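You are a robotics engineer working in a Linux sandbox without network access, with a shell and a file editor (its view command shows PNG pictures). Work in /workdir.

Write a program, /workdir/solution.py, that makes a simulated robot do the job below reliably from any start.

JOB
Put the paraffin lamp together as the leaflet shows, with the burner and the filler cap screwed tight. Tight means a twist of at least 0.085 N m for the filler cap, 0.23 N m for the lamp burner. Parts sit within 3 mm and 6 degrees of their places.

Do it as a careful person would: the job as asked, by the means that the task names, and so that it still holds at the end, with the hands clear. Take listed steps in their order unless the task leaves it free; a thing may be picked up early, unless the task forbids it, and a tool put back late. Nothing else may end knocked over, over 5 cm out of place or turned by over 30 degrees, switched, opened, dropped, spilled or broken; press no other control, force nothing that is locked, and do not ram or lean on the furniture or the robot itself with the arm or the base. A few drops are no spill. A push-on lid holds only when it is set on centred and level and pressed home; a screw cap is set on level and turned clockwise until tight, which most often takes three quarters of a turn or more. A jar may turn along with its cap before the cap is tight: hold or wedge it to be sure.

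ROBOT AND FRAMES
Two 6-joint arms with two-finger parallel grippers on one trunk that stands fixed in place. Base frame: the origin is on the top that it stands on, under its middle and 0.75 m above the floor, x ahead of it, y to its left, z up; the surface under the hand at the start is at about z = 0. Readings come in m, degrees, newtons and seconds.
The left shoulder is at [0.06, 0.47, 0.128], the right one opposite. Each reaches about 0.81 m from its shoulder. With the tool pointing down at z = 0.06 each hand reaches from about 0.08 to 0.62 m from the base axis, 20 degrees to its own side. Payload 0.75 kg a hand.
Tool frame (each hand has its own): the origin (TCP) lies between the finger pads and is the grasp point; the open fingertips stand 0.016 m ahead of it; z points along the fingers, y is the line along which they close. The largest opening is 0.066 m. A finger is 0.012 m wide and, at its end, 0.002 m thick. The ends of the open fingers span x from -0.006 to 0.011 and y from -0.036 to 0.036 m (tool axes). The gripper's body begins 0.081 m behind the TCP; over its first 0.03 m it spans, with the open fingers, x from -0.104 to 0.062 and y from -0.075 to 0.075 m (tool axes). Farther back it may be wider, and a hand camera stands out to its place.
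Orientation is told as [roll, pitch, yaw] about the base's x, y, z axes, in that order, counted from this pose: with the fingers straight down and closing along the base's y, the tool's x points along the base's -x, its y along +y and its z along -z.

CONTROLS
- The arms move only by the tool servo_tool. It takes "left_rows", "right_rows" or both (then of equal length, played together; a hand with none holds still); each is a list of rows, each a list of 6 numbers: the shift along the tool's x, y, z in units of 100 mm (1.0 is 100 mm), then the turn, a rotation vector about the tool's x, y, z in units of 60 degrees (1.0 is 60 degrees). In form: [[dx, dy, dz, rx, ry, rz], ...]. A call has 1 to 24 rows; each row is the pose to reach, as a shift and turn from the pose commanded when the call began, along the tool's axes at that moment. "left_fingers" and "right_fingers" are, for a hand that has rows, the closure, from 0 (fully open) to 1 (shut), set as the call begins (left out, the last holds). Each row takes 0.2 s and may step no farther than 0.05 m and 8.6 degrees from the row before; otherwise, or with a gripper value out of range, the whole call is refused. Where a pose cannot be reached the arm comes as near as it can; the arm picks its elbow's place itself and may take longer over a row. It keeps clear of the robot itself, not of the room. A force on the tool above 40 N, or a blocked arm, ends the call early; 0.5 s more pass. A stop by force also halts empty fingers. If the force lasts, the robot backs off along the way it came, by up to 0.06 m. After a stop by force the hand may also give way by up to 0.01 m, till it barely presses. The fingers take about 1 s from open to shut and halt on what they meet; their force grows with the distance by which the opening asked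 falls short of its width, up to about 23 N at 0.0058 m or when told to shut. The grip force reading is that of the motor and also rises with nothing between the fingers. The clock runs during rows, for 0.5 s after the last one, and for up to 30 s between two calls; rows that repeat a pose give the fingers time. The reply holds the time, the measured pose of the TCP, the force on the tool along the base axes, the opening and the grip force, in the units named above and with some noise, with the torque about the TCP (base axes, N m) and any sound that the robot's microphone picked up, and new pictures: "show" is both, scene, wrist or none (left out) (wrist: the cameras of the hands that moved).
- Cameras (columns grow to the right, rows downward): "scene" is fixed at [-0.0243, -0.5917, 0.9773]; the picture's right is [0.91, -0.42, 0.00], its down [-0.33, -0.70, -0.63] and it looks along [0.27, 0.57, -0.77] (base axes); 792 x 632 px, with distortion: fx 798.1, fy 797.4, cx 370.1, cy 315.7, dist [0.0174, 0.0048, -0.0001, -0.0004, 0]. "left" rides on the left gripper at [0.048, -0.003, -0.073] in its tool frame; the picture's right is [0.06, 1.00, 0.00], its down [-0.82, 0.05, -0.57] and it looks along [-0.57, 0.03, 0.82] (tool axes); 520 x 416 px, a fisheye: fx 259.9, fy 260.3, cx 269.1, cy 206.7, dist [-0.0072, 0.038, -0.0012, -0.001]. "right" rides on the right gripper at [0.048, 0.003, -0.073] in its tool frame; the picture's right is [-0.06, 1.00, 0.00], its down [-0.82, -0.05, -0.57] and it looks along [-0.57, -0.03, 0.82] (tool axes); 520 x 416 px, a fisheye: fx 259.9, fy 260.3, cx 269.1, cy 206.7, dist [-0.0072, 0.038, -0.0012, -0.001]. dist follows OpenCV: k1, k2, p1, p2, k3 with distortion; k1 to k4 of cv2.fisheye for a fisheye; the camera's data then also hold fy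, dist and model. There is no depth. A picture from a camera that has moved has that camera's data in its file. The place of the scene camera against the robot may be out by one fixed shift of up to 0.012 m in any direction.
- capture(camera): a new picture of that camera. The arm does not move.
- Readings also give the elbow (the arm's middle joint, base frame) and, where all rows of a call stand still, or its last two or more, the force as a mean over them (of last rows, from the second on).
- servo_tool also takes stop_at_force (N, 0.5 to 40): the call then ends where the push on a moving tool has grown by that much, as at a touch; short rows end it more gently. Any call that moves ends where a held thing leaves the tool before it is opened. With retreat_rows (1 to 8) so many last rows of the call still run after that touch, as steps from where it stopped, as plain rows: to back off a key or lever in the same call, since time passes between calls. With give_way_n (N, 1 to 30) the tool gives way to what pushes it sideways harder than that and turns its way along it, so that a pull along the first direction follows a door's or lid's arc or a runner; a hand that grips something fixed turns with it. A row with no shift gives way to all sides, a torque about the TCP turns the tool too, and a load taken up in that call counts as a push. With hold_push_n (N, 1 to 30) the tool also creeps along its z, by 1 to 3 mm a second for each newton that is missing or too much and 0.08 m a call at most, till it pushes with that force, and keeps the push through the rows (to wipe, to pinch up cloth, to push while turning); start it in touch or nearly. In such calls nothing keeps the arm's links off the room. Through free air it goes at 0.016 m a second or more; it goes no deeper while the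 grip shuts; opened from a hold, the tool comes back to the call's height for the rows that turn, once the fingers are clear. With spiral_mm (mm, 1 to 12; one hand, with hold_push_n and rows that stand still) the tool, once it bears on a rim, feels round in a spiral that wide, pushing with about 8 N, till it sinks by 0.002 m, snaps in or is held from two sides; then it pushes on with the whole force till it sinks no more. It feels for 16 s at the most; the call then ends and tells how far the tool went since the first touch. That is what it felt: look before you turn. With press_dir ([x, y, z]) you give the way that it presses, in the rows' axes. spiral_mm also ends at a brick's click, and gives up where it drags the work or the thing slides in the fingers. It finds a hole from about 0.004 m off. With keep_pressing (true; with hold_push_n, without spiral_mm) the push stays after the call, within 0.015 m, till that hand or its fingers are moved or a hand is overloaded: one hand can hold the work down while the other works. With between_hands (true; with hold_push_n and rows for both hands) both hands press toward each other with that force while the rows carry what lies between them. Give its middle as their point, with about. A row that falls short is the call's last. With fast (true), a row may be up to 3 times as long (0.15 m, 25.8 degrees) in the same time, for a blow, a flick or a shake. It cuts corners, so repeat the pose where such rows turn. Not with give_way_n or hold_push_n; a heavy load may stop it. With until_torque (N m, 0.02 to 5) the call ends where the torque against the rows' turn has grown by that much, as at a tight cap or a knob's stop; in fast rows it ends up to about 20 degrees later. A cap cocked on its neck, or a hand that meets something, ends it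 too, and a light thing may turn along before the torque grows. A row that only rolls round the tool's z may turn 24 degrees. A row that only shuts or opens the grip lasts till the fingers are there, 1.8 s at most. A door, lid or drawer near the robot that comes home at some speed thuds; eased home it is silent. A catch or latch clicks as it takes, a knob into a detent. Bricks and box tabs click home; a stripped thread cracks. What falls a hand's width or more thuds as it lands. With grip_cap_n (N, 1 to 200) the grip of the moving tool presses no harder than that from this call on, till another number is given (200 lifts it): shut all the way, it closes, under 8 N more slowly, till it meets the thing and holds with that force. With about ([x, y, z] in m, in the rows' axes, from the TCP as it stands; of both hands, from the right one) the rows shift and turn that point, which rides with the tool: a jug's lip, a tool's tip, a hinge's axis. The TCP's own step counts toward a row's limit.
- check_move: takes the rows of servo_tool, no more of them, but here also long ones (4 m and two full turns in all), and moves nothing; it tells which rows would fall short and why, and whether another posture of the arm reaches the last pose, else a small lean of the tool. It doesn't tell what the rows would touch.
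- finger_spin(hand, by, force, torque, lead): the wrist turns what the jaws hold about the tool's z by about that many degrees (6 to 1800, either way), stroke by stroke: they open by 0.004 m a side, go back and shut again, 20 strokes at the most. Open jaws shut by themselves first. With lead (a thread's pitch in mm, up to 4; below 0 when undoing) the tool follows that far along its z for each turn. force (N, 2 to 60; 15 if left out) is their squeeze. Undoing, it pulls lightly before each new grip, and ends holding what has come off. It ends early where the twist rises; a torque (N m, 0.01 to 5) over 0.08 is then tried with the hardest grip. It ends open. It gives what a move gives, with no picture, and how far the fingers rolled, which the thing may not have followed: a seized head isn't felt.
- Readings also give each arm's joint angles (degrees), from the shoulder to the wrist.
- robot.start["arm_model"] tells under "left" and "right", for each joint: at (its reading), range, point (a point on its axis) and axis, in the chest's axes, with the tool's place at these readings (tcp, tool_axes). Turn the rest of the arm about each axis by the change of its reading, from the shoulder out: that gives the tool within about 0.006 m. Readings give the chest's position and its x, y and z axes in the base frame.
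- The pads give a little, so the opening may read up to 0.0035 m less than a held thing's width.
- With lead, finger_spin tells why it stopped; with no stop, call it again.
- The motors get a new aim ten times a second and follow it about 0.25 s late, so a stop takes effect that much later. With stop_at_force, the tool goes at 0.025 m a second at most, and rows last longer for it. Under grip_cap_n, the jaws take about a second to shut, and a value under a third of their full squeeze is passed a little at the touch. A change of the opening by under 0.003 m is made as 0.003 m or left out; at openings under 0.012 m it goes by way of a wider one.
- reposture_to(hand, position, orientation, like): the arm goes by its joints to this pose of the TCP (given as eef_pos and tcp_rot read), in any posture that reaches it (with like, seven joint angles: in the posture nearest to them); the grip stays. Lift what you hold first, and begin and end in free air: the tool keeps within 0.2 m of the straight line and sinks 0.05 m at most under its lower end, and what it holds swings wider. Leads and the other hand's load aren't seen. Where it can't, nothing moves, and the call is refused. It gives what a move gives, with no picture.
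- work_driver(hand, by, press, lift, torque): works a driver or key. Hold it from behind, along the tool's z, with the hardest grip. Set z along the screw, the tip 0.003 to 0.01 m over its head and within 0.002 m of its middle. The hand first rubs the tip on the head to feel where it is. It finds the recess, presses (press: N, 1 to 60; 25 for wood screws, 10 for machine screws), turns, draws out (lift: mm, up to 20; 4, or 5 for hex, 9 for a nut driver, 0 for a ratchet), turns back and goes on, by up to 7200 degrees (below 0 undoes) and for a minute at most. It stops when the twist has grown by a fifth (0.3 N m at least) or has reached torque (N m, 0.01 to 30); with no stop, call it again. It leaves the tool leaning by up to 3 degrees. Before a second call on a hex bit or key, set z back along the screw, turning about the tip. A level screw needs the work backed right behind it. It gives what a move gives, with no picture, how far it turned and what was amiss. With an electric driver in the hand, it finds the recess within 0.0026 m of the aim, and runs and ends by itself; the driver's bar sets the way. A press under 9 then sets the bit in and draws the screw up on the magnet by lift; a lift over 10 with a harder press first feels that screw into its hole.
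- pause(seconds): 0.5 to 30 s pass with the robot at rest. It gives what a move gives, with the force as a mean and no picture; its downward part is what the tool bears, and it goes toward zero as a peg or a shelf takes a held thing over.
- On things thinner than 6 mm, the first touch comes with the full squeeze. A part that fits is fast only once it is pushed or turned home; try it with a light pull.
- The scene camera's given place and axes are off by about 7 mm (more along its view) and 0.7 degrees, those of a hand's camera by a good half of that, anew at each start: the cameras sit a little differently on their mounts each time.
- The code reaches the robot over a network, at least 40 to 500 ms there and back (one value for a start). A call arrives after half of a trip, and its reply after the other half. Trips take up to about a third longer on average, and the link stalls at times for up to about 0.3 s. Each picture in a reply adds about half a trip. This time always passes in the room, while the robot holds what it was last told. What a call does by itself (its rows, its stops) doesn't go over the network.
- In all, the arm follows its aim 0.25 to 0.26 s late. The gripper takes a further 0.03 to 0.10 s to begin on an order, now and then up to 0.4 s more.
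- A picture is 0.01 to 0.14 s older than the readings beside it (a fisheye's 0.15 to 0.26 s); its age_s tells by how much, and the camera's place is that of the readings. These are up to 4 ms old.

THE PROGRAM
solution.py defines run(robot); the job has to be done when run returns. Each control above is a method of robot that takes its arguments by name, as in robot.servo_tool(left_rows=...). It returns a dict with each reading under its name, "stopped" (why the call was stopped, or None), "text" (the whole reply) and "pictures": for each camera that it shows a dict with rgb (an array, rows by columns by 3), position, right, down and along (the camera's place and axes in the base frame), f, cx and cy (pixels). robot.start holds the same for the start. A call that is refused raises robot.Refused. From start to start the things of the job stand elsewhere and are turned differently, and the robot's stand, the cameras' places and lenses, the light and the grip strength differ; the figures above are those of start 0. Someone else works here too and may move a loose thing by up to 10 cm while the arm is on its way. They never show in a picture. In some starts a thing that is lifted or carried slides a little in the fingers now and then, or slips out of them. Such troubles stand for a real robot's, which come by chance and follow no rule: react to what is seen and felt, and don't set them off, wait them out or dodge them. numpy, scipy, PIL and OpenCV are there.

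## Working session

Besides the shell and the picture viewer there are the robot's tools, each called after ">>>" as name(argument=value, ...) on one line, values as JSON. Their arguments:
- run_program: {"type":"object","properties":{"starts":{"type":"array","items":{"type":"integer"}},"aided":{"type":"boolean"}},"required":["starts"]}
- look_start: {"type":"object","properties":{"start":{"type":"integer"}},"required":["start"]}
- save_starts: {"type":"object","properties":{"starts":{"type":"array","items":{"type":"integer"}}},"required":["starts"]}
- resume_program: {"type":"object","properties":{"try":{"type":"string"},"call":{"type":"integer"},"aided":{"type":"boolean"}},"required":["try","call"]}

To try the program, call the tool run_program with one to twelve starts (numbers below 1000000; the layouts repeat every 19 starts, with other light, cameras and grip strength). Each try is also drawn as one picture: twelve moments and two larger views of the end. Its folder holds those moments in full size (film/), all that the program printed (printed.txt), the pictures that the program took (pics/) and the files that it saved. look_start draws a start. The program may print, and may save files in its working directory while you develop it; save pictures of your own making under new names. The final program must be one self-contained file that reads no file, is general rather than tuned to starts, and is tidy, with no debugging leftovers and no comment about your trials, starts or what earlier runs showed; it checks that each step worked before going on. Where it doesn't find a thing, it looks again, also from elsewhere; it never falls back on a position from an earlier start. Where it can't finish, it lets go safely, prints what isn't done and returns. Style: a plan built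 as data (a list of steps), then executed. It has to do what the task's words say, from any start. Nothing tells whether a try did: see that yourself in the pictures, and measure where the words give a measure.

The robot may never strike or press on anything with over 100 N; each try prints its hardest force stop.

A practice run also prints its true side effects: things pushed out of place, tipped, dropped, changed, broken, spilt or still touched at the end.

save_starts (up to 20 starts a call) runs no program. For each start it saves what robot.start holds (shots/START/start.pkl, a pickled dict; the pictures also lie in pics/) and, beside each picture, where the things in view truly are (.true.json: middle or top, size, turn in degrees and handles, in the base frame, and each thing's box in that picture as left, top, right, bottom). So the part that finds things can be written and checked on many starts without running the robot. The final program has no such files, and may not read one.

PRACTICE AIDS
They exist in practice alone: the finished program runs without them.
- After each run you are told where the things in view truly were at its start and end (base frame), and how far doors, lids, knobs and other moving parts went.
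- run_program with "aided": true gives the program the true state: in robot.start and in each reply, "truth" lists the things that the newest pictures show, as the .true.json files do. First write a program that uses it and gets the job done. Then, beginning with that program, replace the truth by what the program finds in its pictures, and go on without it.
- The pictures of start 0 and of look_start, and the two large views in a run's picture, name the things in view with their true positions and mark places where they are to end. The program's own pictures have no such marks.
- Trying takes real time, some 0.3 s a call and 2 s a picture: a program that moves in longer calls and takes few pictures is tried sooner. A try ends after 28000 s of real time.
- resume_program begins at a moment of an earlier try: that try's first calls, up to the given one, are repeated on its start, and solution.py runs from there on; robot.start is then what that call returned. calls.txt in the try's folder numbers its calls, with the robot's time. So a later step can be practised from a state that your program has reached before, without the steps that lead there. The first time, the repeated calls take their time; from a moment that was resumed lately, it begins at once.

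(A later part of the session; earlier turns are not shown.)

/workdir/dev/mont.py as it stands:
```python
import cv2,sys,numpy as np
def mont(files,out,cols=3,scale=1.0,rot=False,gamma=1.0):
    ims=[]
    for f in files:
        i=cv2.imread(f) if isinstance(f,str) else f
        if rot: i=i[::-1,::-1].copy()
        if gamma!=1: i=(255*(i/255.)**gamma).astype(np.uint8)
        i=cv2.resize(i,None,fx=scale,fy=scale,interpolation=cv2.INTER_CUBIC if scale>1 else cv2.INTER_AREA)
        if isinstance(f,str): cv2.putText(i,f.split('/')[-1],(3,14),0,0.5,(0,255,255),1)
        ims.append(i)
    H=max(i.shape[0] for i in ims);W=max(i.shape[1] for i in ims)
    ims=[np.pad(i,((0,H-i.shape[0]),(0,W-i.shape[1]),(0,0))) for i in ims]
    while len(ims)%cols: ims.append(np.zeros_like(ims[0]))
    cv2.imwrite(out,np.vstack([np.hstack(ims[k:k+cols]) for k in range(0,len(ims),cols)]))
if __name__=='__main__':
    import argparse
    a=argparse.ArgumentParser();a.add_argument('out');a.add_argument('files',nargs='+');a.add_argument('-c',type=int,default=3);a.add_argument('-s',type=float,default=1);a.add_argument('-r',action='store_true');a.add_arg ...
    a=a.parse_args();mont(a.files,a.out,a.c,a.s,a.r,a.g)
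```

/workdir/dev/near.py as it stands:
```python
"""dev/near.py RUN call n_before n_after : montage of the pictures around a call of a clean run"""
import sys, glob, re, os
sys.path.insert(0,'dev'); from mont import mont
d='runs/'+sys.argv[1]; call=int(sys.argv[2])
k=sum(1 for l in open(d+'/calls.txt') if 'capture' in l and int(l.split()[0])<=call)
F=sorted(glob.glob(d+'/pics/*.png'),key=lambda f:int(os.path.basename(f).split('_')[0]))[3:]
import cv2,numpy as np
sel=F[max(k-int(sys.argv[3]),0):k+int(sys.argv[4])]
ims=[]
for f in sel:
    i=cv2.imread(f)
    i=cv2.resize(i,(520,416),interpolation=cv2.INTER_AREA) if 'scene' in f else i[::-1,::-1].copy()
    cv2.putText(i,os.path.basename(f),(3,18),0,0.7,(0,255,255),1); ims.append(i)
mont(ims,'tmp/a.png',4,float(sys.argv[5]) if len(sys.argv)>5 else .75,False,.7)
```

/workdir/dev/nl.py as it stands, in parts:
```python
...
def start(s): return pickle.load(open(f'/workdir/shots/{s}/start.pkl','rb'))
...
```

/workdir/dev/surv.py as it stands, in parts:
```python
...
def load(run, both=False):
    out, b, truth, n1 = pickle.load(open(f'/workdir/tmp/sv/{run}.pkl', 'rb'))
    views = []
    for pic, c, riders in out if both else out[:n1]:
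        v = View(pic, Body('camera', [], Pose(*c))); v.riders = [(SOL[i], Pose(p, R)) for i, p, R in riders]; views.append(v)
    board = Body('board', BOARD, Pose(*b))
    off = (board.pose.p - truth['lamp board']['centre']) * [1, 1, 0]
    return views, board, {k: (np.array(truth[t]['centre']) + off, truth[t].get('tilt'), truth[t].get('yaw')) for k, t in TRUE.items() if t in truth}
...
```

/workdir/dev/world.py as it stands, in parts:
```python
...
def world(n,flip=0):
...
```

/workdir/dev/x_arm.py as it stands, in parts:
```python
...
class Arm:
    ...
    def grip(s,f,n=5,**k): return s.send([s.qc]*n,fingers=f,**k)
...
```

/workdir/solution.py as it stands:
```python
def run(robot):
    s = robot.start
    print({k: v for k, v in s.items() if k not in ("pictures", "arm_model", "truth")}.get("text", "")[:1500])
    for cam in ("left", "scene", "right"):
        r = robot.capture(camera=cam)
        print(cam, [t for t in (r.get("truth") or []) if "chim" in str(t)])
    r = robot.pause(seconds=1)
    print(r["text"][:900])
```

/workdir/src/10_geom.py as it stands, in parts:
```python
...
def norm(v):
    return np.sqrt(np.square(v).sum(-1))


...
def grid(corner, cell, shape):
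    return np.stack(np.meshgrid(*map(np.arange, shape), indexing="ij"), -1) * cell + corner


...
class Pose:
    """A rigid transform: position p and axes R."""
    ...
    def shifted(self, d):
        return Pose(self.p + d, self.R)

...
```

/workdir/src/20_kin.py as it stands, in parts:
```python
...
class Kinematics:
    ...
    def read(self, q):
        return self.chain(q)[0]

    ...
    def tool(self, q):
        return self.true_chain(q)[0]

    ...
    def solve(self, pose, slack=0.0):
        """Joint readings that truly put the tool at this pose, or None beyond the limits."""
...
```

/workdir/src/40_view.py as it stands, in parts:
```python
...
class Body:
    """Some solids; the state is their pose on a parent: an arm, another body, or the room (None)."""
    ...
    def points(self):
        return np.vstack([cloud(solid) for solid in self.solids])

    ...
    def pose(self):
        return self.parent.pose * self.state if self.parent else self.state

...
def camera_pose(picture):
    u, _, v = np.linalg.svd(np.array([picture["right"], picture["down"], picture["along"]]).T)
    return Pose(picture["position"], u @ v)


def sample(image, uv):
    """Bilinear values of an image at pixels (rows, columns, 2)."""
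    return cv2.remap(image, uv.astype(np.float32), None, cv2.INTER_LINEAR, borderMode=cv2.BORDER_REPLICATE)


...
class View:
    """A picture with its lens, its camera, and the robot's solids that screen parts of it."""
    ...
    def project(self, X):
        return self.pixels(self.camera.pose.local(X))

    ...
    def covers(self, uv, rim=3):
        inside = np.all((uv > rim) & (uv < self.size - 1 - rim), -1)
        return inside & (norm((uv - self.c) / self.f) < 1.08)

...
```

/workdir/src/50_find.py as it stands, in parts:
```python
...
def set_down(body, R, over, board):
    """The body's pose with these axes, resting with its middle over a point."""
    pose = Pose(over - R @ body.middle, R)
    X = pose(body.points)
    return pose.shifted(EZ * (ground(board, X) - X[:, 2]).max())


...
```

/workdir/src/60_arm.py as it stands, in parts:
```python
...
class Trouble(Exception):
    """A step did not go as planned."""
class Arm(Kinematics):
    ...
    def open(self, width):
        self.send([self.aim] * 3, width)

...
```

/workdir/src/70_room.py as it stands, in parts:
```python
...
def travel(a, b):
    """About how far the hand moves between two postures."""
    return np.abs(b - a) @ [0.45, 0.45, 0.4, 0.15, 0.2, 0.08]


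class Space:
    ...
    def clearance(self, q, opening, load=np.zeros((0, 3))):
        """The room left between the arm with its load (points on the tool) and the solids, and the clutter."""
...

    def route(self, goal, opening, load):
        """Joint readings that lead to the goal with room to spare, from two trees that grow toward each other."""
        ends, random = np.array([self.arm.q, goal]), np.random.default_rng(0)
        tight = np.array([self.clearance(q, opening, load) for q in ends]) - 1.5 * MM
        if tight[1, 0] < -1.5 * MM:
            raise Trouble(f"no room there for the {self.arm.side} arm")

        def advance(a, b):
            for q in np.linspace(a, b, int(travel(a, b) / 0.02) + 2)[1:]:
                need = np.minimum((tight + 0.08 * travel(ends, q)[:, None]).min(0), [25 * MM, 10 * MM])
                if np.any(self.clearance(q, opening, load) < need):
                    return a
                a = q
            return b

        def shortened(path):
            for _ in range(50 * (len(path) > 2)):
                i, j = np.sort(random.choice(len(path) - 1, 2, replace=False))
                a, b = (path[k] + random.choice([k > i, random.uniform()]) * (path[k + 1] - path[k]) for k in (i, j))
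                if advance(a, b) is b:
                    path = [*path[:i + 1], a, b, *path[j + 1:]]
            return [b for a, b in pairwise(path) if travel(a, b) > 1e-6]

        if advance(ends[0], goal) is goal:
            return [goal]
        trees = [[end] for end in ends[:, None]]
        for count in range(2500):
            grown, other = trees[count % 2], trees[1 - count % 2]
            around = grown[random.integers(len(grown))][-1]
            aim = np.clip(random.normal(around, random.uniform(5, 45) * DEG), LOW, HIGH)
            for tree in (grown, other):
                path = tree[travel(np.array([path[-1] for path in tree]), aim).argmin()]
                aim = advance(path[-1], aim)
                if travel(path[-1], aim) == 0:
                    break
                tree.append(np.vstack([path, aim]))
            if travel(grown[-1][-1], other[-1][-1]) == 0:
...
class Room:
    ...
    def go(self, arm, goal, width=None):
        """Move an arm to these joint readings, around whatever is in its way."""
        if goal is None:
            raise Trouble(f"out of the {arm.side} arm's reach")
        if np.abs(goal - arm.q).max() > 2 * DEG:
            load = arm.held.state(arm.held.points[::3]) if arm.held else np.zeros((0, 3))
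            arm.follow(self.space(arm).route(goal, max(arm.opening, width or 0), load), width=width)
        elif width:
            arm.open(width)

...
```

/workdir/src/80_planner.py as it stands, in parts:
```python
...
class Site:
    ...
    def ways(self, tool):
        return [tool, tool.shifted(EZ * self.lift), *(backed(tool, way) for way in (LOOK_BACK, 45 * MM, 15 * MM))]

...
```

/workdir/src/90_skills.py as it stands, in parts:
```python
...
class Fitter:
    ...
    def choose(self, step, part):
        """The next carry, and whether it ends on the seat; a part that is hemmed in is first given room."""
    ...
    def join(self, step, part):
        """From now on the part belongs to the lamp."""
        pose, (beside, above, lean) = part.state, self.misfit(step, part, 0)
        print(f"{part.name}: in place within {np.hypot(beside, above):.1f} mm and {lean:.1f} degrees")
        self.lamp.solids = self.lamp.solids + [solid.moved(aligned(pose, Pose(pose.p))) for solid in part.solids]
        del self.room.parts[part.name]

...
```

```bash
cd /workdir && cp old/sol_047_clean.py solution.py; ls -t dev | head -40 | tr '\n' ' '; echo; cat dev/dbg.py; cat dev/rp.py; ls tmp/sv | tr '\n' ' '
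```

```text
d2.py d5.py d6.py d4.py d3.py rp.py dbg.py slid.py inj3.py perch.py sup.py chim.py ins.py gripx.py slides.py d1.py surv.py drop.py capend.py inj2.py near.py stops.py flip3.py flip2.py flip.py gr.py trace.py inj.py head.py lifts.py mem.py sb.py tight.py t41.py t43.py t42.py t40.py capt.py capz.py world.py 


# ================================================================ DEBUG (not part of the final program)
import time, pickle, os, resource
np.set_printoptions(precision=1, suppress=True, linewidth=200)
DBG = dict(n=0, t0=time.time(), truth={}, room=None, calls=0, tag='')
TRUE = {'font': 'lamp font', 'filler cap': 'filler cap', 'wick': 'round wick', 'burner': 'lamp burner', 'flame spreader': 'flame spreader', 'shade ring': 'shade ring', 'chimney': 'lamp chimney', 'shade': 'opal lamp shade', 'board': 'lamp board', 'leaflet': 'paraffin lamp leaflet'}
def say(*a): print('[%d c%d %.0fs]' % (time.time() - DBG['t0'], DBG['calls'], DBG['room'].arms[0].reply['clock'] if DBG['room'] else 0), *a, flush=True)
def _draw(im, uv, col):
    for a in uv:
        if np.isfinite(a).all() and abs(a).max() < 3000: cv2.circle(im, (int(((a[0] + .5) * 1.5 - .5) * 16), int(((a[1] + .5) * 1.5 - .5) * 16)), 9, col, -1, cv2.LINE_AA, 4)
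def _over(v, bodies, others):
    im = cv2.resize(np.uint8(255 * (np.clip(v.rgb[..., ::-1] - 12, 0, 255) / 255) ** .75), None, fx=1.5, fy=1.5, interpolation=cv2.INTER_CUBIC)
    for b in bodies:
        o = Outline(v, b, others, 3)
        if len(o.X):
            o.locate(Belief()); e, w = o.nearest(1.); _draw(im, o.uv[w > .3], (0, 255, 0)); _draw(im, o.uv[w <= .3], (0, 0, 255))
    return im[::-1, ::-1].copy() if v.fisheye else cv2.resize(im, (780, 624))
def _save(views, bodies, tag):
    os.makedirs('ov', exist_ok=True); DBG['n'] += 1
    cv2.imwrite('ov/%03d_%s.jpg' % (DBG['n'], tag.replace(' ', '_')), np.hstack([_over(v, bodies, DBG['room'].things()) for v in views]))
    return DBG['n']
def _terr(b):
    t, r = DBG['truth'].get(TRUE.get(b.name)), DBG['room']
    if not t or not b.state or 'lamp board' not in DBG['truth']: return ''
    c = b.pose(b.middle if b.name != 'font' else [0, 0, .0825])
    return 'terr %s tilt %.0f/%s' % ((c - t['centre'] - (r.board.pose.p - DBG['truth']['lamp board']['centre']) * [1, 1, 0]) * 1e3, angle(b.pose.z, EZ) / DEG, '%s yaw %s' % (t.get('tilt'), t.get('yaw', t.get('turn'))))
def _wrap(cls, name, after=None, before=None):
    f = getattr(cls, name)
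    def g(self, *a, **k):
        if before: before(self, *a, **k)
        r = f(self, *a, **k)
        if after: after(self, r, *a, **k)
        return r
    setattr(cls, name, g)
class _Spy:
    """Logs all replies; with REPLAY=(folder, n) the first n replies come from that log."""
    def __init__(s, r):
        s._r = r; s.start = r.start; s.Refused = r.Refused; s.old = []
        if REPLAY:
            with open(REPLAY[0] + '/replies.pkl', 'rb') as f:
                s.start = pickle.load(f)
                try:
                    while len(s.old) < REPLAY[1]: s.old.append(f.tell()); pickle.load(f)
                except EOFError: pass
            s.f = open(REPLAY[0] + '/replies.pkl', 'rb')
        s.log = open('replies.pkl', 'wb'); pickle.dump(s.start, s.log)
        DBG['truth'].update({t['name']: t for t in s.start.get('truth') or []})
    def __getattr__(s, n):
        def f(**k):
            if DBG['calls'] < len(s.old):
                s.f.seek(s.old[DBG['calls']]); n0, k0, r = pickle.load(s.f)
                if n0 != n or k0.keys() != k.keys(): say('DIVERGED', n0, n); raise SystemExit
            else:
                try: r = getattr(s._r, n)(**k)
                except s.Refused as e: r = str(e)
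            DBG['calls'] += 1; pickle.dump((n, k, r), s.log); s.log.flush()
            if isinstance(r, str): raise s.Refused(r)
            DBG['truth'].update({t['name']: t for t in r.get('truth') or []})
            if r.get('stopped'): say('STOPPED', n, r['stopped'])
            x = [l for l in r['text'].split('\n') if l and not l.startswith(('left_', 'right_', 'chest', 'clock', 'stopped', 'stops so far')) and 'joints allow' not in l and n != 'capture']
            if x: say('TEXT', n, x)
            return r
        return f
REPLAY = None
Fitter.PATIENCE = 4
_wrap(Room, '__init__', lambda s, r, *a: DBG.update(room=s))
def _fit(s, r, views, body, least=.3):
    DBG['sup'] = r
    if body.name == 'board': DBG.setdefault('bs', []).append(-1 if r is None else r)
_wrap(Room, 'fit', _fit)
def _located(s, r):
    say('LOCATED board', s.board.pose.p * 1e3, np.array(DBG.pop('bs', [])) * 10, 'mem', resource.getrusage(0).ru_maxrss // 1000)
    for b in [s.leaflet, s.lamp, *s.parts.values()]: print('    ', b.name, b.state and b.pose(b.middle) * 1e3, _terr(b))
_wrap(Room, 'locate', _located)
def _assigned(s, r, wanted):
    if len(wanted) > 1 or wanted and wanted[0].name not in ('leaflet', 'font'):
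        V = list(s.tints); os.makedirs('ov', exist_ok=True); DBG['n'] += 1
        P = [cv2.resize(_over(v, s.known + [s.board], s.known), (520, 416)) for v in V]; P += [0 * P[0]] * (-len(P) % 4)
        cv2.imwrite('ov/%03d_survey.jpg' % DBG['n'], np.vstack([np.hstack(P[i:i + 4]) for i in range(0, len(P), 4)]))
_wrap(Evidence, 'assign', _assigned)
_see = Fitter.see
def see(s, views, body, shift, turn):
    p = body.pose
    try: _see(s, views, body, shift, turn)
    finally:
        n = _save(views, [b for b in {body, s.lamp} if b.state], body.name) if body is not s.lamp or (DBG['sup'] or 0) < .3 else 0
        d = p.to(body.pose)
        say('  see', body.name, '#%d' % n, 'sup %.2f' % (DBG['sup'] or -1), 'moved', d[:3] * 1e3, '%.1f' % (angle(p.z, body.pose.z) / DEG), _terr(body))
Fitter.see = see
_wrap(Fitter, 'misfit', lambda s, r, st, p, h: say('  misfit at', h, np.array(r), s.seat(st, h).local(p.pose.p)[:2] * 1e3))
def _chosen(s, r, step, part):
    c = r[0]; say('CARRY', c.part.name, c.arm.side, 'grip z %.0f beta %.0f' % (c.grip.tool(PADS)[2] * 1e3, np.arctan2(c.grip.tool.z[0], -c.grip.tool.z[2]) / DEG), 'cost %.1f+%.1f' % (c.start.hold(c.arm, c.grip)[0], c.end.hold(c.arm, c.grip)[0]), 'to seat' if r[1] else 'to rest %s %s' % (c.end.pose.p * 1e3, c.end.pose.z), 'q', c.arm.solve(c.taking) / DEG, c.arm.solve(c.leaving) / DEG)
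_wrap(Fitter, 'choose', _chosen, lambda s, a, b: say('plan', b.name))
_wrap(Arm, 'relax', lambda s, r: DBG.get('tw') and say('  TW', *DBG.pop('tw')))
_wrap(Arm, 'shut', lambda s, r, f: say('  shut', s.side, s.opening * 1e3, s.reply[s.side + '_gripper_force']))
_wrap(Arm, 'settle', lambda s, r, g, *a: say('  settled', s.pose.to(g)[:3] * 1e3, '%.1f' % (norm(s.pose.to(g)[3:]) / DEG)))
_wrap(Arm, 'roll', lambda s, r, t: t > 0 and DBG.setdefault('tw', []).append('%.0f:%.2f:%.1f' % (t / DEG, r, (s.pose.p[2] - DBG['z0']) * 1e3)))
_wrap(Arm, 'press', None, lambda s, f: (DBG.update(z0=s.pose.p[2]), say('  press', f)))
_wrap(Space, 'route', lambda s, r, *a: len(r) > 1 and say('  route', s.arm.side, len(r)))
_wrap(Fitter, 'watch', lambda s, r, a, p, t, *n: say('WATCH', r[1] and ((r[1].camera.pose.p - t) * 1e3, r[1].q / DEG), 'own', (a.camera.pose.p - t) * 1e3))
_wrap(Fitter, 'stroke', lambda s, r, *a: say('STROKE', r[0].side, 5 * len(r[1]) - 5))
_wrap(Fitter, 'join', lambda s, r, st, p: say('JOINED', p.name, *[(t['centre'], t['tilt'], t['yaw']) for t in (DBG['truth'].get(TRUE[p.name]), DBG['truth'].get('lamp font')) if t]))
_wrap(Cap, 'reverse', lambda s, r, *a: r and say('REVERSED', _terr(s)))
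_wrap(Fitter, 'let_go', None, lambda s, st: say('LET GO'))
_run = run
def run(robot):
    import sys
    out = sys.stdout; sys.stdout = open('log.txt', 'w')
    try: _run(_Spy(robot))
    finally:
        sys.stdout.flush(); sys.stdout = out
        print(''.join(l[:150] for l in open('log.txt') if not l.startswith(('[', ' ')) and 'in place within' not in l and 'tight at' not in l))
    say('END mem', resource.getrusage(0).ru_maxrss // 1000, 'cpu %.0f' % time.process_time())
_wrap(Fitter, 'slid', lambda s, r, *a: say('SLID', r))
"""python3 dev/rp.py RUN ncalls hook.py : replay offline with the current sources + dbg, and a hook file"""
import sys,os,glob,re
name,n1=sys.argv[1],int(sys.argv[2])
hook=open(sys.argv[3]).read()
os.makedirs('/workdir/tmp/rp'+name,exist_ok=True); os.chdir('/workdir/tmp/rp'+name)
for f in sorted(glob.glob('/workdir/src/*.py')): exec(open(f).read())
exec(open('/workdir/dev/dbg.py').read()); exec(hook)
REPLAY=('/workdir/runs/'+name,n1)
class R:
    class Refused(Exception): pass
    start=None
    def __getattr__(s,n): raise SystemExit
globals()['run'](R())
039_start112.pkl 039_start131.pkl 039_start60.pkl 039_start64.pkl 039_start67.pkl 039_start80.pkl 039_start99.pkl 041_start206.pkl 041_start208.pkl 041_start209.pkl 041_start210.pkl 041_start211.pkl 041_start212.pkl 041_start213.pkl 041_start214.pkl 041_start216.pkl 042_start208.pkl 042_start215.pkl 042_start217.pkl 042_start218.pkl 042_start220.pkl 042_start227.pkl 043_start228.pkl 043_start229.pkl 043_start234.pkl 043_start236.pkl 043_start237.pkl 043_start239.pkl 043_start242.pkl 043_start243.pkl 045_start245.pkl 045_start247.pkl 045_start249.pkl 045_start250.pkl 045_start252.pkl 045_start254.pkl 045_start257.pkl 045_start259.pkl 046_start236.pkl 046_start239.pkl 046_start246.pkl 046_start248.pkl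 046_start251.pkl 046_start253.pkl 046_start255.pkl 046_start256.pkl 
```

```bash
cd /workdir && cat dev/world.py dev/head.py dev/lifts.py | head -120; grep -n "world" dev/*.py | head
```

```text
from nl import *
TRUE = {'filler cap': 'filler cap', 'wick': 'round wick', 'burner': 'lamp burner', 'flame spreader': 'flame spreader', 'shade ring': 'shade ring', 'chimney': 'lamp chimney', 'shade': 'opal lamp shade'}
PARTS=make_parts()
def truth(n):
    T={}
    for f in glob.glob(f'/workdir/shots/{n}/pics/*.true.json'):
        d=json.load(open(f)); T.update({t['name']:t for t in (d['things'] if isinstance(d,dict) else d)})
    if len(T)<10: T.update({t['name']:t for t in survey_log(n)[0].get('truth') or []})
    return T
def world(n,flip=0):
    class R: start=start(n); Refused=KeyError
    F=Fitter(R()); room=F.room; T=truth(n); y=T['lamp board']['centre'][1]
    room.board.state=Pose([.32,y,0]); room.lamp.state=Pose([.29,y,.012],rz(-90*DEG)); t=T['paraffin lamp leaflet']
    room.leaflet.state=Pose(t['centre'][:2]+[0],rz((t['yaw']+90)*DEG))
    X=grid(Clutter.CORNER,Clutter.CELL,Clutter.SHAPE[:2]+(1,))[:,:,0]
    room.clutter=Clutter(7*((np.abs(X[...,0]-.34)<.12)&(np.abs(X[...,1]-y+.514)<.08)))
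    for name,p in room.parts.items():
        p.__dict__['grips']=PARTS[name].grips; t=T[TRUE[name]]; c=np.array(t['centre']); tilt=t['tilt']
        if 45<tilt<135: Rm=rz((t['yaw']+90+180*flip)*DEG)@ry(p.tilts[1]*DEG)
        elif 8<tilt<45: Rm=ry(tilt*DEG*np.sign(c[0]-.32))
        else: Rm=rz(t['yaw']*DEG)@ry(np.pi*(tilt>135))
        p.state=set_down(p,Rm,c*[1,1,0],room.board)
    for a in room.arms: a.q=a.solve(Pose(PARK.place*a.mirror,DOWN))
    return F
def plan(F,step,verbose=True):
    room=F.room; part=room.parts[step.part]; out=[]; t0=time.process_time(); F.tried=[]
    for k in range(6):
        try: c,last=F.choose(step,part)
        except Trouble: out.append('FAIL'); break
        beta=np.arctan2(c.grip.tool.z[0],-c.grip.tool.z[2])/DEG
        out.append('%s%s%.0f:%.1f'%('' if c.part is part else '['+c.part.name+']',c.arm.side[0],beta,c.start.hold(c.arm,c.grip)[0]+c.end.hold(c.arm,c.grip)[0]+c.grip.cost))
        if last: break
        c.part.state=c.end.pose; out[-1]+='>(%.0f %.0f %s)'%(*c.end.pose.p[:2]*100,'up' if c.end.pose.z[2]>.9 else 'ly' if c.end.pose.z[2]>-.9 else 'dn')
    else: out.append('FAIL-LOOP')
    return '%s %s%s'%(step.part.split()[-1][:4],' '.join(out),' %.0fs'%(time.process_time()-t0) if time.process_time()-t0>6 else '')
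def done(F,step):
    part=F.room.parts[step.part]; part.state=Pose(np.array(step.seat)*MM); part.parent=F.lamp; F.join(part)
if __name__=='__main__':
    for n in map(int,sys.argv[1:]):
        F=world(n); L=[]
        for step in PLAN:
            if isinstance(step,PutOn):
                part=F.room.parts[step.part]; p=part.state; L.append(plan(F,step))
                if abs(p.z[2])<.7: part.state=set_down(part,rz(np.pi)@p.R,p(part.middle)*[1,1,0],F.room.board); L.append('(flip '+plan(F,step)+')')
                done(F,step)
        print(n,' | '.join(L),flush=True)
from nl import *
f=open('/workdir/runs/037_start55/replies.pkl','rb'); st=pickle.load(f)
p=st['pictures']['scene']; v=View(p,Body('c',[],camera_pose(p)))
im=np.ascontiguousarray(p['rgb'][...,::-1])
for s in POST+[box((-230,-50),(-100,100),(480,640))]: draw(im,v.project(s.edges(v.camera.pose.p,.004)[0]),(0,255,0))
cv2.imwrite('/workdir/tmp/v.jpg',cv2.resize(im[300:,:500],None,fx=1.6,fy=1.6))
R=[pickle.load(f) for _ in range(31)]
a=R[29][2]; T=Pose(a['left_eef_pos'],Rotation.from_euler('xyz',a['left_tcp_rot'],degrees=True).as_matrix()@DOWN)
for i in (0,6,8,12,20):
    r=np.array(R[30][1]['left_rows'][i]); U=T*Pose(r[:3]/10,exp(r[3:]*60*DEG)); print(i,U.p*1e3,'z',U.z,'x',U.R[:,0])
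"""python3 dev/lifts.py part RUN..: grips with a lean, and what the look after the lift found"""
import sys, re, glob
for d in [x for a in sys.argv[2:] for x in sorted(glob.glob('runs/' + a + '*'))]:
    try: L = [l for l in open(d + '/log.txt') if 'see font' not in l]
    except OSError: continue
    for i, l in enumerate(L):
        m = re.search(r'CARRY %s (\w+) grip z (\d+) beta (\S+)' % sys.argv[1], l)
        if m and abs(int(m.group(3))) > 30:
            for j in range(i + 1, min(i + 9, len(L) - 1)):
                if 'CARRY' in L[j]: break
                if ' shut ' in L[j]:
                    s = re.search(r'sup.*', L[j + 1])
                    print(d[5:], *m.groups(), L[j].split()[-2][:4], L[j].split()[-1], re.sub(' +', ' ', s.group(0)).split('yaw')[0] if s else L[j + 1][:60]); break
dev/t60.py:1:from world import *
dev/t60.py:4:    F=world(n,flip); room=F.room
dev/t61.py:1:from world import *
dev/t61.py:10:    F=world(n); room=F.room; part=room.parts[name]; P=Planner(room,part); st=Site(P,part.pose); arm=room.arms[0]
dev/world.py:10:def world(n,flip=0):
dev/world.py:40:        F=world(n); L=[]
```

```bash
cd /workdir && export OMP_NUM_THREADS=1; cat dev/nl.py | head -30; cat > dev/tab.py <<'EOF'
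from nl import *
ims=[]
for n in (0,1,5,17):
    st=start(n); p=st['pictures']['scene']; v=View(p,Body('c',[],camera_pose(p)))
    X=grid((-0.4,-0.9,0),0.004,(350,450,1))[:,:,0]
    im=sample(np.ascontiguousarray(p['rgb'][...,::-1]),v.project(X))*v.covers(v.project(X))[...,None].astype(np.uint8)
    for x in np.arange(-0.3,0.95,0.1): i=int(round((x+.4)/.004)); im[i,::4]=(0,255,255) if abs(x)<1e-6 else (255,255,255)
    for y in np.arange(-0.8,0.85,0.2): i=int(round((y+.9)/.004)); im[::4,i]=(0,255,255) if abs(y)<1e-6 else (255,255,255)
    ims.append(im[::-1,::-1])
cv2.imwrite('/workdir/tmp/a.png',cv2.resize(np.vstack([np.hstack(ims[:2]),np.hstack(ims[2:])]),None,fx=1.3,fy=1.3))
EOF
python3 dev/tab.py
```

```text
import glob,json,pickle,time,sys
for f in sorted(glob.glob('/workdir/src/*.py')): exec(compile(open(f).read(),f,'exec'))
from mont import mont
def draw(im,uv,col=(255,0,0),sc=1,r=1):
    for a in np.reshape(uv,(-1,2)):
        if np.isfinite(a).all() and abs(a).max()<3000: cv2.circle(im,(int(((a[0]+.5)*sc-.5)*16),int(((a[1]+.5)*sc-.5)*16)),int(r*16),col,-1,cv2.LINE_AA,4)
np.set_printoptions(precision=2,suppress=True,linewidth=200)
def start(s): return pickle.load(open(f'/workdir/shots/{s}/start.pkl','rb'))
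def survey_log(s): return pickle.load(open(glob.glob(f'/workdir/runs/01[78]_start{s}')[0]+'/log.pkl','rb'))
def overlay(v,bodies,sc=1,screens=False,g=.75):
    im=cv2.resize(np.uint8(255*(np.clip(v.rgb[...,::-1]-12,0,255)/255)**g),None,fx=sc,fy=sc,interpolation=cv2.INTER_CUBIC)
    for b in bodies:
        o=Outline(v,b,bodies,3)
        if len(o.X):
            o.locate(Belief());e,w=o.nearest(1.)
            draw(im,o.uv[w>.3],(0,255,0),sc,.55);draw(im,o.uv[w<=.3],(0,0,255),sc,.55)
    if screens:
        for s,p in v.screens:
            X,_=s.edges(p.local(v.camera.pose.p),.004)
            if len(X): draw(im,v.project(p(X)),(255,255,0),sc,.6)
    return im[::-1,::-1].copy() if v.fisheye else im
```

View /workdir/tmp/a.png

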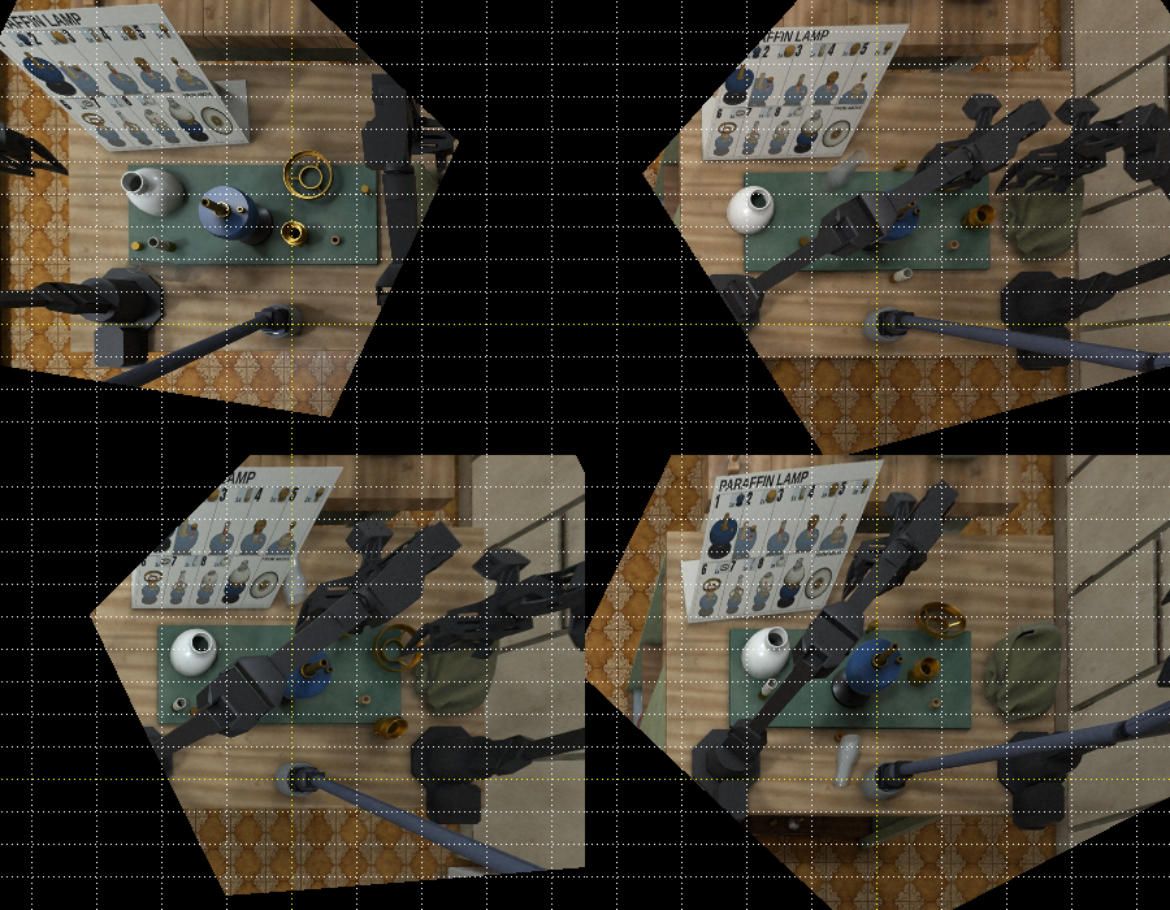

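```bash
cd /workdir && export OMP_NUM_THREADS=1; cat > dev/routes.py <<'EOF'
"""python3 dev/routes.py [-e SEED] layouts..: where the routes take the loads"""
from world import *
import io, contextlib
def stats(room, arm, part, path):
    Q=np.vstack([np.linspace(a,b,int(travel(a,b)/0.01)+2) for a,b in pairwise([arm.q]+list(path))])
    T=[arm.tool(q)*part.state for q in Q]; M=np.array([t(part.middle) for t in T]); low=np.array([t(part.points[::3])[:,2].min() for t in T])
    out=(np.abs(M[:,:2]-room.board.pose.p[:2])-[.15,.37]).max(1)
    return dict(out=out.max(), oe=max(out[0],out[-1]), high=low.max(), he=max(low[0],low[-1]), len=norm(np.diff(M,axis=0)).sum(), d=norm(M[-1]-M[0]), n=len(path))
def carry_routes(F, step, L, tag):
    room=F.room; part=room.parts[step.part]; F.tried=[]
    for k in range(6):
        try: c,last=F.choose(step,part)
        except Trouble: L.append((tag,step.part,'NOPLAN')); return
        arm,p=c.arm,c.part; q0=arm.q; keep=p.state
        arm.q=arm.solve(c.taking.shifted(EZ*c.start.lift)); arm.opening=c.grip.width
        p.state,p.parent,arm.held=c.taking.inv()*keep,arm,p
        goal=arm.solve(c.end.ways(c.leaving)[1].shifted(EZ*5*MM*last))
        if goal is None: goal=arm.solve(c.end.ways(c.leaving)[1])
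        t0=time.process_time(); got=[]
        arm.follow=lambda path,**k: got.append(path)
        try:
            room.go(arm,goal); s=stats(room,arm,p,got[0] if got else [goal])
        except Trouble as e: s=str(e)
        if isinstance(s,dict): s['t']=time.process_time()-t0
        L.append((tag,p.name+' '+arm.side[0]+('' if last else ' rest'),s))
        arm.q,arm.held,p.parent,arm.opening=q0,None,None,WIDEST; p.state=c.end.pose
        if last: return
def done(F,step):
    part=F.room.parts[step.part]; part.state=Pose(np.array(step.seat)*MM); part.parent=F.lamp
    with contextlib.redirect_stdout(io.StringIO()): F.join(step,part)
if __name__=='__main__':
    args=sys.argv[1:]; seed=None; name='tmp/routes_%s.pkl'%args[0]; args=args[1:]
    if args[0]=='-e': seed=int(args[1]); args=args[2:]
    L=[]
    for n in map(int,args):
        F=world(n)
        if seed is not None:
            r=np.random.default_rng(seed*100+n)
            for a in F.room.arms: a.state=r.normal(size=18)*a.SPREAD*np.r_[np.ones(12)*.8,np.zeros(6)]; a.q=a.solve(Pose(PARK.place*a.mirror,DOWN))
        for step in PLAN:
            if isinstance(step,PutOn):
                part=F.room.parts[step.part]; p=part.state; carry_routes(F,step,L,str(n))
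                if abs(p.z[2])<.7:
                    part.state=set_down(part,rz(np.pi)@p.R,p(part.middle)*[1,1,0],F.room.board); carry_routes(F,step,L,str(n)+'f')
                done(F,step)
        pickle.dump(L,open('/workdir/'+name,'wb'))
EOF
cat > dev/rsum.py <<'EOF'
import pickle,sys,glob,numpy as np
L=[x for a in sys.argv[1:] for f in sorted(glob.glob('/workdir/tmp/routes_%s*.pkl'%a)) for x in pickle.load(open(f,'rb'))]
S=[s for *_,s in L if isinstance(s,dict)]
print(len(L),'carries; mean len %.2f (direct %.2f) time mean %.1f max %.1f'%(np.mean([s['len'] for s in S]),np.mean([s['d'] for s in S]),np.mean([s['t'] for s in S]),max(s['t'] for s in S)))
for t,p,s in L:
    if not isinstance(s,dict): print(t,p,s)
    elif s['out']>max(s['oe']+.02,.06) or s['high']>s['he']+.07 or s['t']>10: print(t,p,'out %.0f/%.0f high %.0f/%.0f len %.0f/%.0f n%d %.0fs'%(*[100*s[k] for k in ('out','oe','high','he','len','d')],s['n'],s['t']))
EOF
(time python3 dev/routes.py a1 0 1 2 3 4 5 6 7 8 9) 2>&1 | tail -4 & (python3 dev/routes.py a2 10 11 12 13 14 15 16 17 18) 2>&1 | tail -4; wait; python3 dev/rsum.py a
```

```text
real	2m26.852s
user	2m18.409s
sys	0m0.284s
147 carries; mean len 0.47 (direct 0.29) time mean 0.8 max 2.0
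1 shade l out -1/-1 high 44/31 len 87/44 n5 2s
2 filler cap l out 2/2 high 39/15 len 76/34 n3 1s
2 chimney l out 19/11 high 30/21 len 70/32 n3 1s
2f chimney l out 38/11 high 56/21 len 216/32 n4 1s
2 shade l out -4/-9 high 38/31 len 67/38 n4 1s
3 wick l out 10/3 high 21/20 len 52/36 n3 1s
3f wick l out 3/3 high 31/20 len 65/36 n5 1s
3 chimney l out -0/-4 high 28/21 len 43/23 n3 1s
3 shade l out -5/-9 high 38/31 len 63/38 n6 1s
4 filler cap l out 5/5 high 28/15 len 51/31 n3 1s
4 burner r out -9/-9 high 56/20 len 97/21 n7 0s
4 shade l out -5/-8 high 38/31 len 64/39 n6 1s
5 filler cap l out -4/-4 high 22/15 len 50/34 n6 1s
5 shade l out -5/-9 high 38/31 len 67/38 n4 1s
7 filler cap r out 1/-1 high 35/15 len 57/15 n5 0s
7 flame spreader l out 10/10 high 29/20 len 46/28 n5 1s
7 shade l out -1/-1 high 43/31 len 88/45 n5 2s
9 chimney l out -6/-6 high 29/21 len 45/31 n3 1s
9 shade l out -4/-8 high 41/31 len 73/34 n5 1s
10 filler cap l out -1/-1 high 27/15 len 40/21 n3 1s
11 filler cap l out -1/-2 high 26/15 len 39/21 n3 1s
13f wick l out 5/5 high 32/20 len 61/25 n5 1s
13 shade ring r out 1/-0 high 39/21 len 64/27 n5 0s
14 filler cap r out -1/-1 high 31/15 len 46/15 n3 1s
14 chimney l out -7/-7 high 72/21 len 122/25 n4 1s
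15 shade l out -1/-1 high 39/31 len 81/45 n5 2s
16 filler cap l out 5/-5 high 35/15 len 71/33 n5 1s
16f wick l out 7/5 high 24/20 len 47/26 n5 1s
16 burner r out -7/-7 high 27/20 len 48/33 n3 1s
16 shade l out -1/-1 high 44/31 len 87/45 n5 2s
17 filler cap r rest out -4/-5 high 21/5 len 55/21 n5 1s
17 filler cap r out -6/-6 high 33/15 len 62/28 n5 1s
17 chimney l out 17/11 high 34/21 len 66/32 n3 1s
17f chimney l out 36/11 high 67/21 len 153/32 n4 1s
18 chimney l out -9/-9 high 75/21 len 128/24 n4 1s
```

```bash
cd /workdir && export OMP_NUM_THREADS=1; cp -r src old/src_048; python3 - <<'EOF'
import re
p='src/70_room.py'; s=open(p).read()
s=s.replace('''    def route(self, goal, opening, load):
        """Joint readings that lead to the goal with room to spare, from two trees that grow toward each other."""
        ends, random = np.array([self.arm.q, goal]), np.random.default_rng(0)
        tight = np.array([self.clearance(q, opening, load) for q in ends]) - 1.5 * MM
        if tight[1, 0] < -1.5 * MM:
            raise Trouble(f"no room there for the {self.arm.side} arm")

        def advance(a, b):
            for q in np.linspace(a, b, int(travel(a, b) / 0.02) + 2)[1:]:
                need = np.minimum((tight + 0.08 * travel(ends, q)[:, None]).min(0), [25 * MM, 10 * MM])
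                if np.any(self.clearance(q, opening, load) < need):
                    return a
''','''    def straying(self, ends, load, board):
        """A function for how far the load is higher than at a route's ends, or beyond both them and the board."""
        if not len(load):
            return lambda q: 0
        middle = load.mean(0)
        safe = np.vstack([board.pose(board.points), *(self.arm.tool(q)(middle) for q in ends)])
        low, high = safe.min(0), safe.max(0)
        return lambda q: (np.abs(self.arm.tool(q)(middle) - (low + high) / 2) - (high - low) / 2).max()

    def route(self, goal, opening, load, board):
        """Joint readings that lead to the goal with room to spare, from two trees that grow toward each other.

        A load may fall, so it is kept low and over the board; its leeway grows only while no way is found.
        """
        ends, random = np.array([self.arm.q, goal]), np.random.default_rng(0)
        tight = np.array([self.clearance(q, opening, load) for q in ends]) - 1.5 * MM
        if tight[1, 0] < -1.5 * MM:
            raise Trouble(f"no room there for the {self.arm.side} arm")
        stray, leeway = self.straying(ends, load, board), 20 * MM

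        def advance(a, b):
            for q in np.linspace(a, b, int(travel(a, b) / 0.02) + 2)[1:]:
                need = np.minimum((tight + 0.08 * travel(ends, q)[:, None]).min(0), [25 * MM, 10 * MM])
                if stray(q) > leeway or np.any(self.clearance(q, opening, load) < need):
                    return a
''')
s=s.replace('''        for count in range(2500):
            grown, other = trees[count % 2], trees[1 - count % 2]
''','''        for count in range(2500):
            grown, other, leeway = trees[count % 2], trees[1 - count % 2], leeway + 0.1 * MM
''')
s=s.replace('''route(goal, max(arm.opening, width or 0), load), width=width)''','''route(goal, max(arm.opening, width or 0), load, self.board), width=width)''')
open(p,'w').write(s)
EOF
awk 'length>120 {print FILENAME": "FNR}' src/*.py
(time python3 dev/routes.py b1 0 1 2 3 4 5 6 7 8 9) 2>&1 | tail -4 & (python3 dev/routes.py b2 10 11 12 13 14 15 16 17 18) 2>&1 | tail -4; wait; python3 dev/rsum.py b
```

```text
real	2m24.061s
user	2m20.509s
sys	0m0.208s
147 carries; mean len 0.40 (direct 0.29) time mean 0.8 max 1.7
2f chimney l out 13/11 high 27/21 len 50/32 n6 1s
```

```bash
cd /workdir && export OMP_NUM_THREADS=1; (python3 dev/routes.py c1 -e 1 $(seq 0 18) > tmp/c1.txt 2>&1 &) ; grep -n -v -E "s (servo_tool|capture)$" runs/048_start314/calls.txt | tr '\n' ';'; python3 - <<'EOF'
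L=[l.split() for l in open('/workdir/runs/048_start314/calls.txt')]
print([ (a[0],a[1]) for a,b in zip(L[1:],L) if a[3]=='servo_tool' and b[3]=='capture' and float(a[1])-float(b[1])>5.5 and float(a[1])>900])
EOF
ls runs/048_start314/film
```

```text
1:1 0.9 s reposture_to;2:2 1.9 s reposture_to;619:619 1280.6 s reposture_to;620:620 1281.6 s reposture_to;621:621 1282.5 s reposture_to;717:717 1534.3 s reposture_to;718:718 1535.3 s reposture_to;796:796 1721.0 s reposture_to;797:797 1722.1 s reposture_to;[('479', '960.1'), ('482', '966.8'), ('509', '1011.2'), ('525', '1062.6'), ('529', '1074.9'), ('575', '1150.0'), ('582', '1186.2'), ('637', '1330.9'), ('647', '1362.0'), ('650', '1381.6'), ('661', '1413.8'), ('666', '1431.8'), ('731', '1571.3'), ('741', '1602.3'), ('753', '1645.9'), ('758', '1661.7')]
00_0s.png
01_45s.png
02_159s.png
03_254s.png
04_398s.png
05_579s.png
06_832s.png
07_961s.png
08_1125s.png
09_1305s.png
10_1617s.png
11_1745s.png
```

View /workdir/runs/048_start314/film.png

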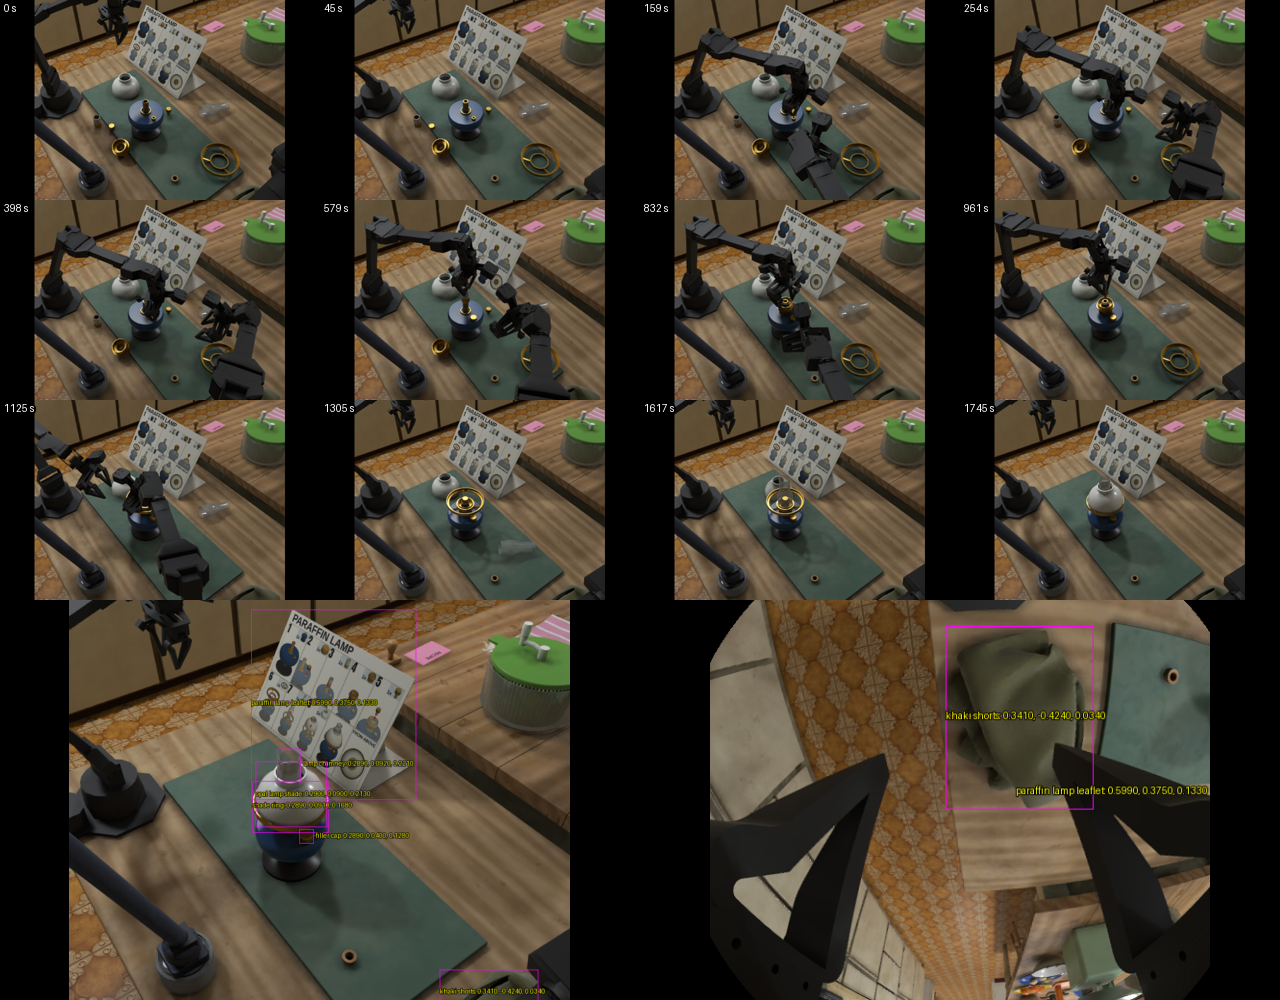

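```bash
cd /workdir && python3 dev/near.py 048_start314 508 8 0 0.75; sed -n 496,510p runs/048_start314/calls.txt | tr '\n' ';'
```

```text
496 989.8 s servo_tool;497 990.0 s capture;498 990.5 s capture;499 992.2 s servo_tool;500 995.3 s servo_tool;501 995.5 s capture;502 996.0 s capture;503 997.8 s servo_tool;504 999.4 s servo_tool;505 1001.8 s servo_tool;506 1004.8 s servo_tool;507 1005.1 s capture;508 1005.5 s capture;509 1011.2 s servo_tool;510 1016.4 s servo_tool;
```

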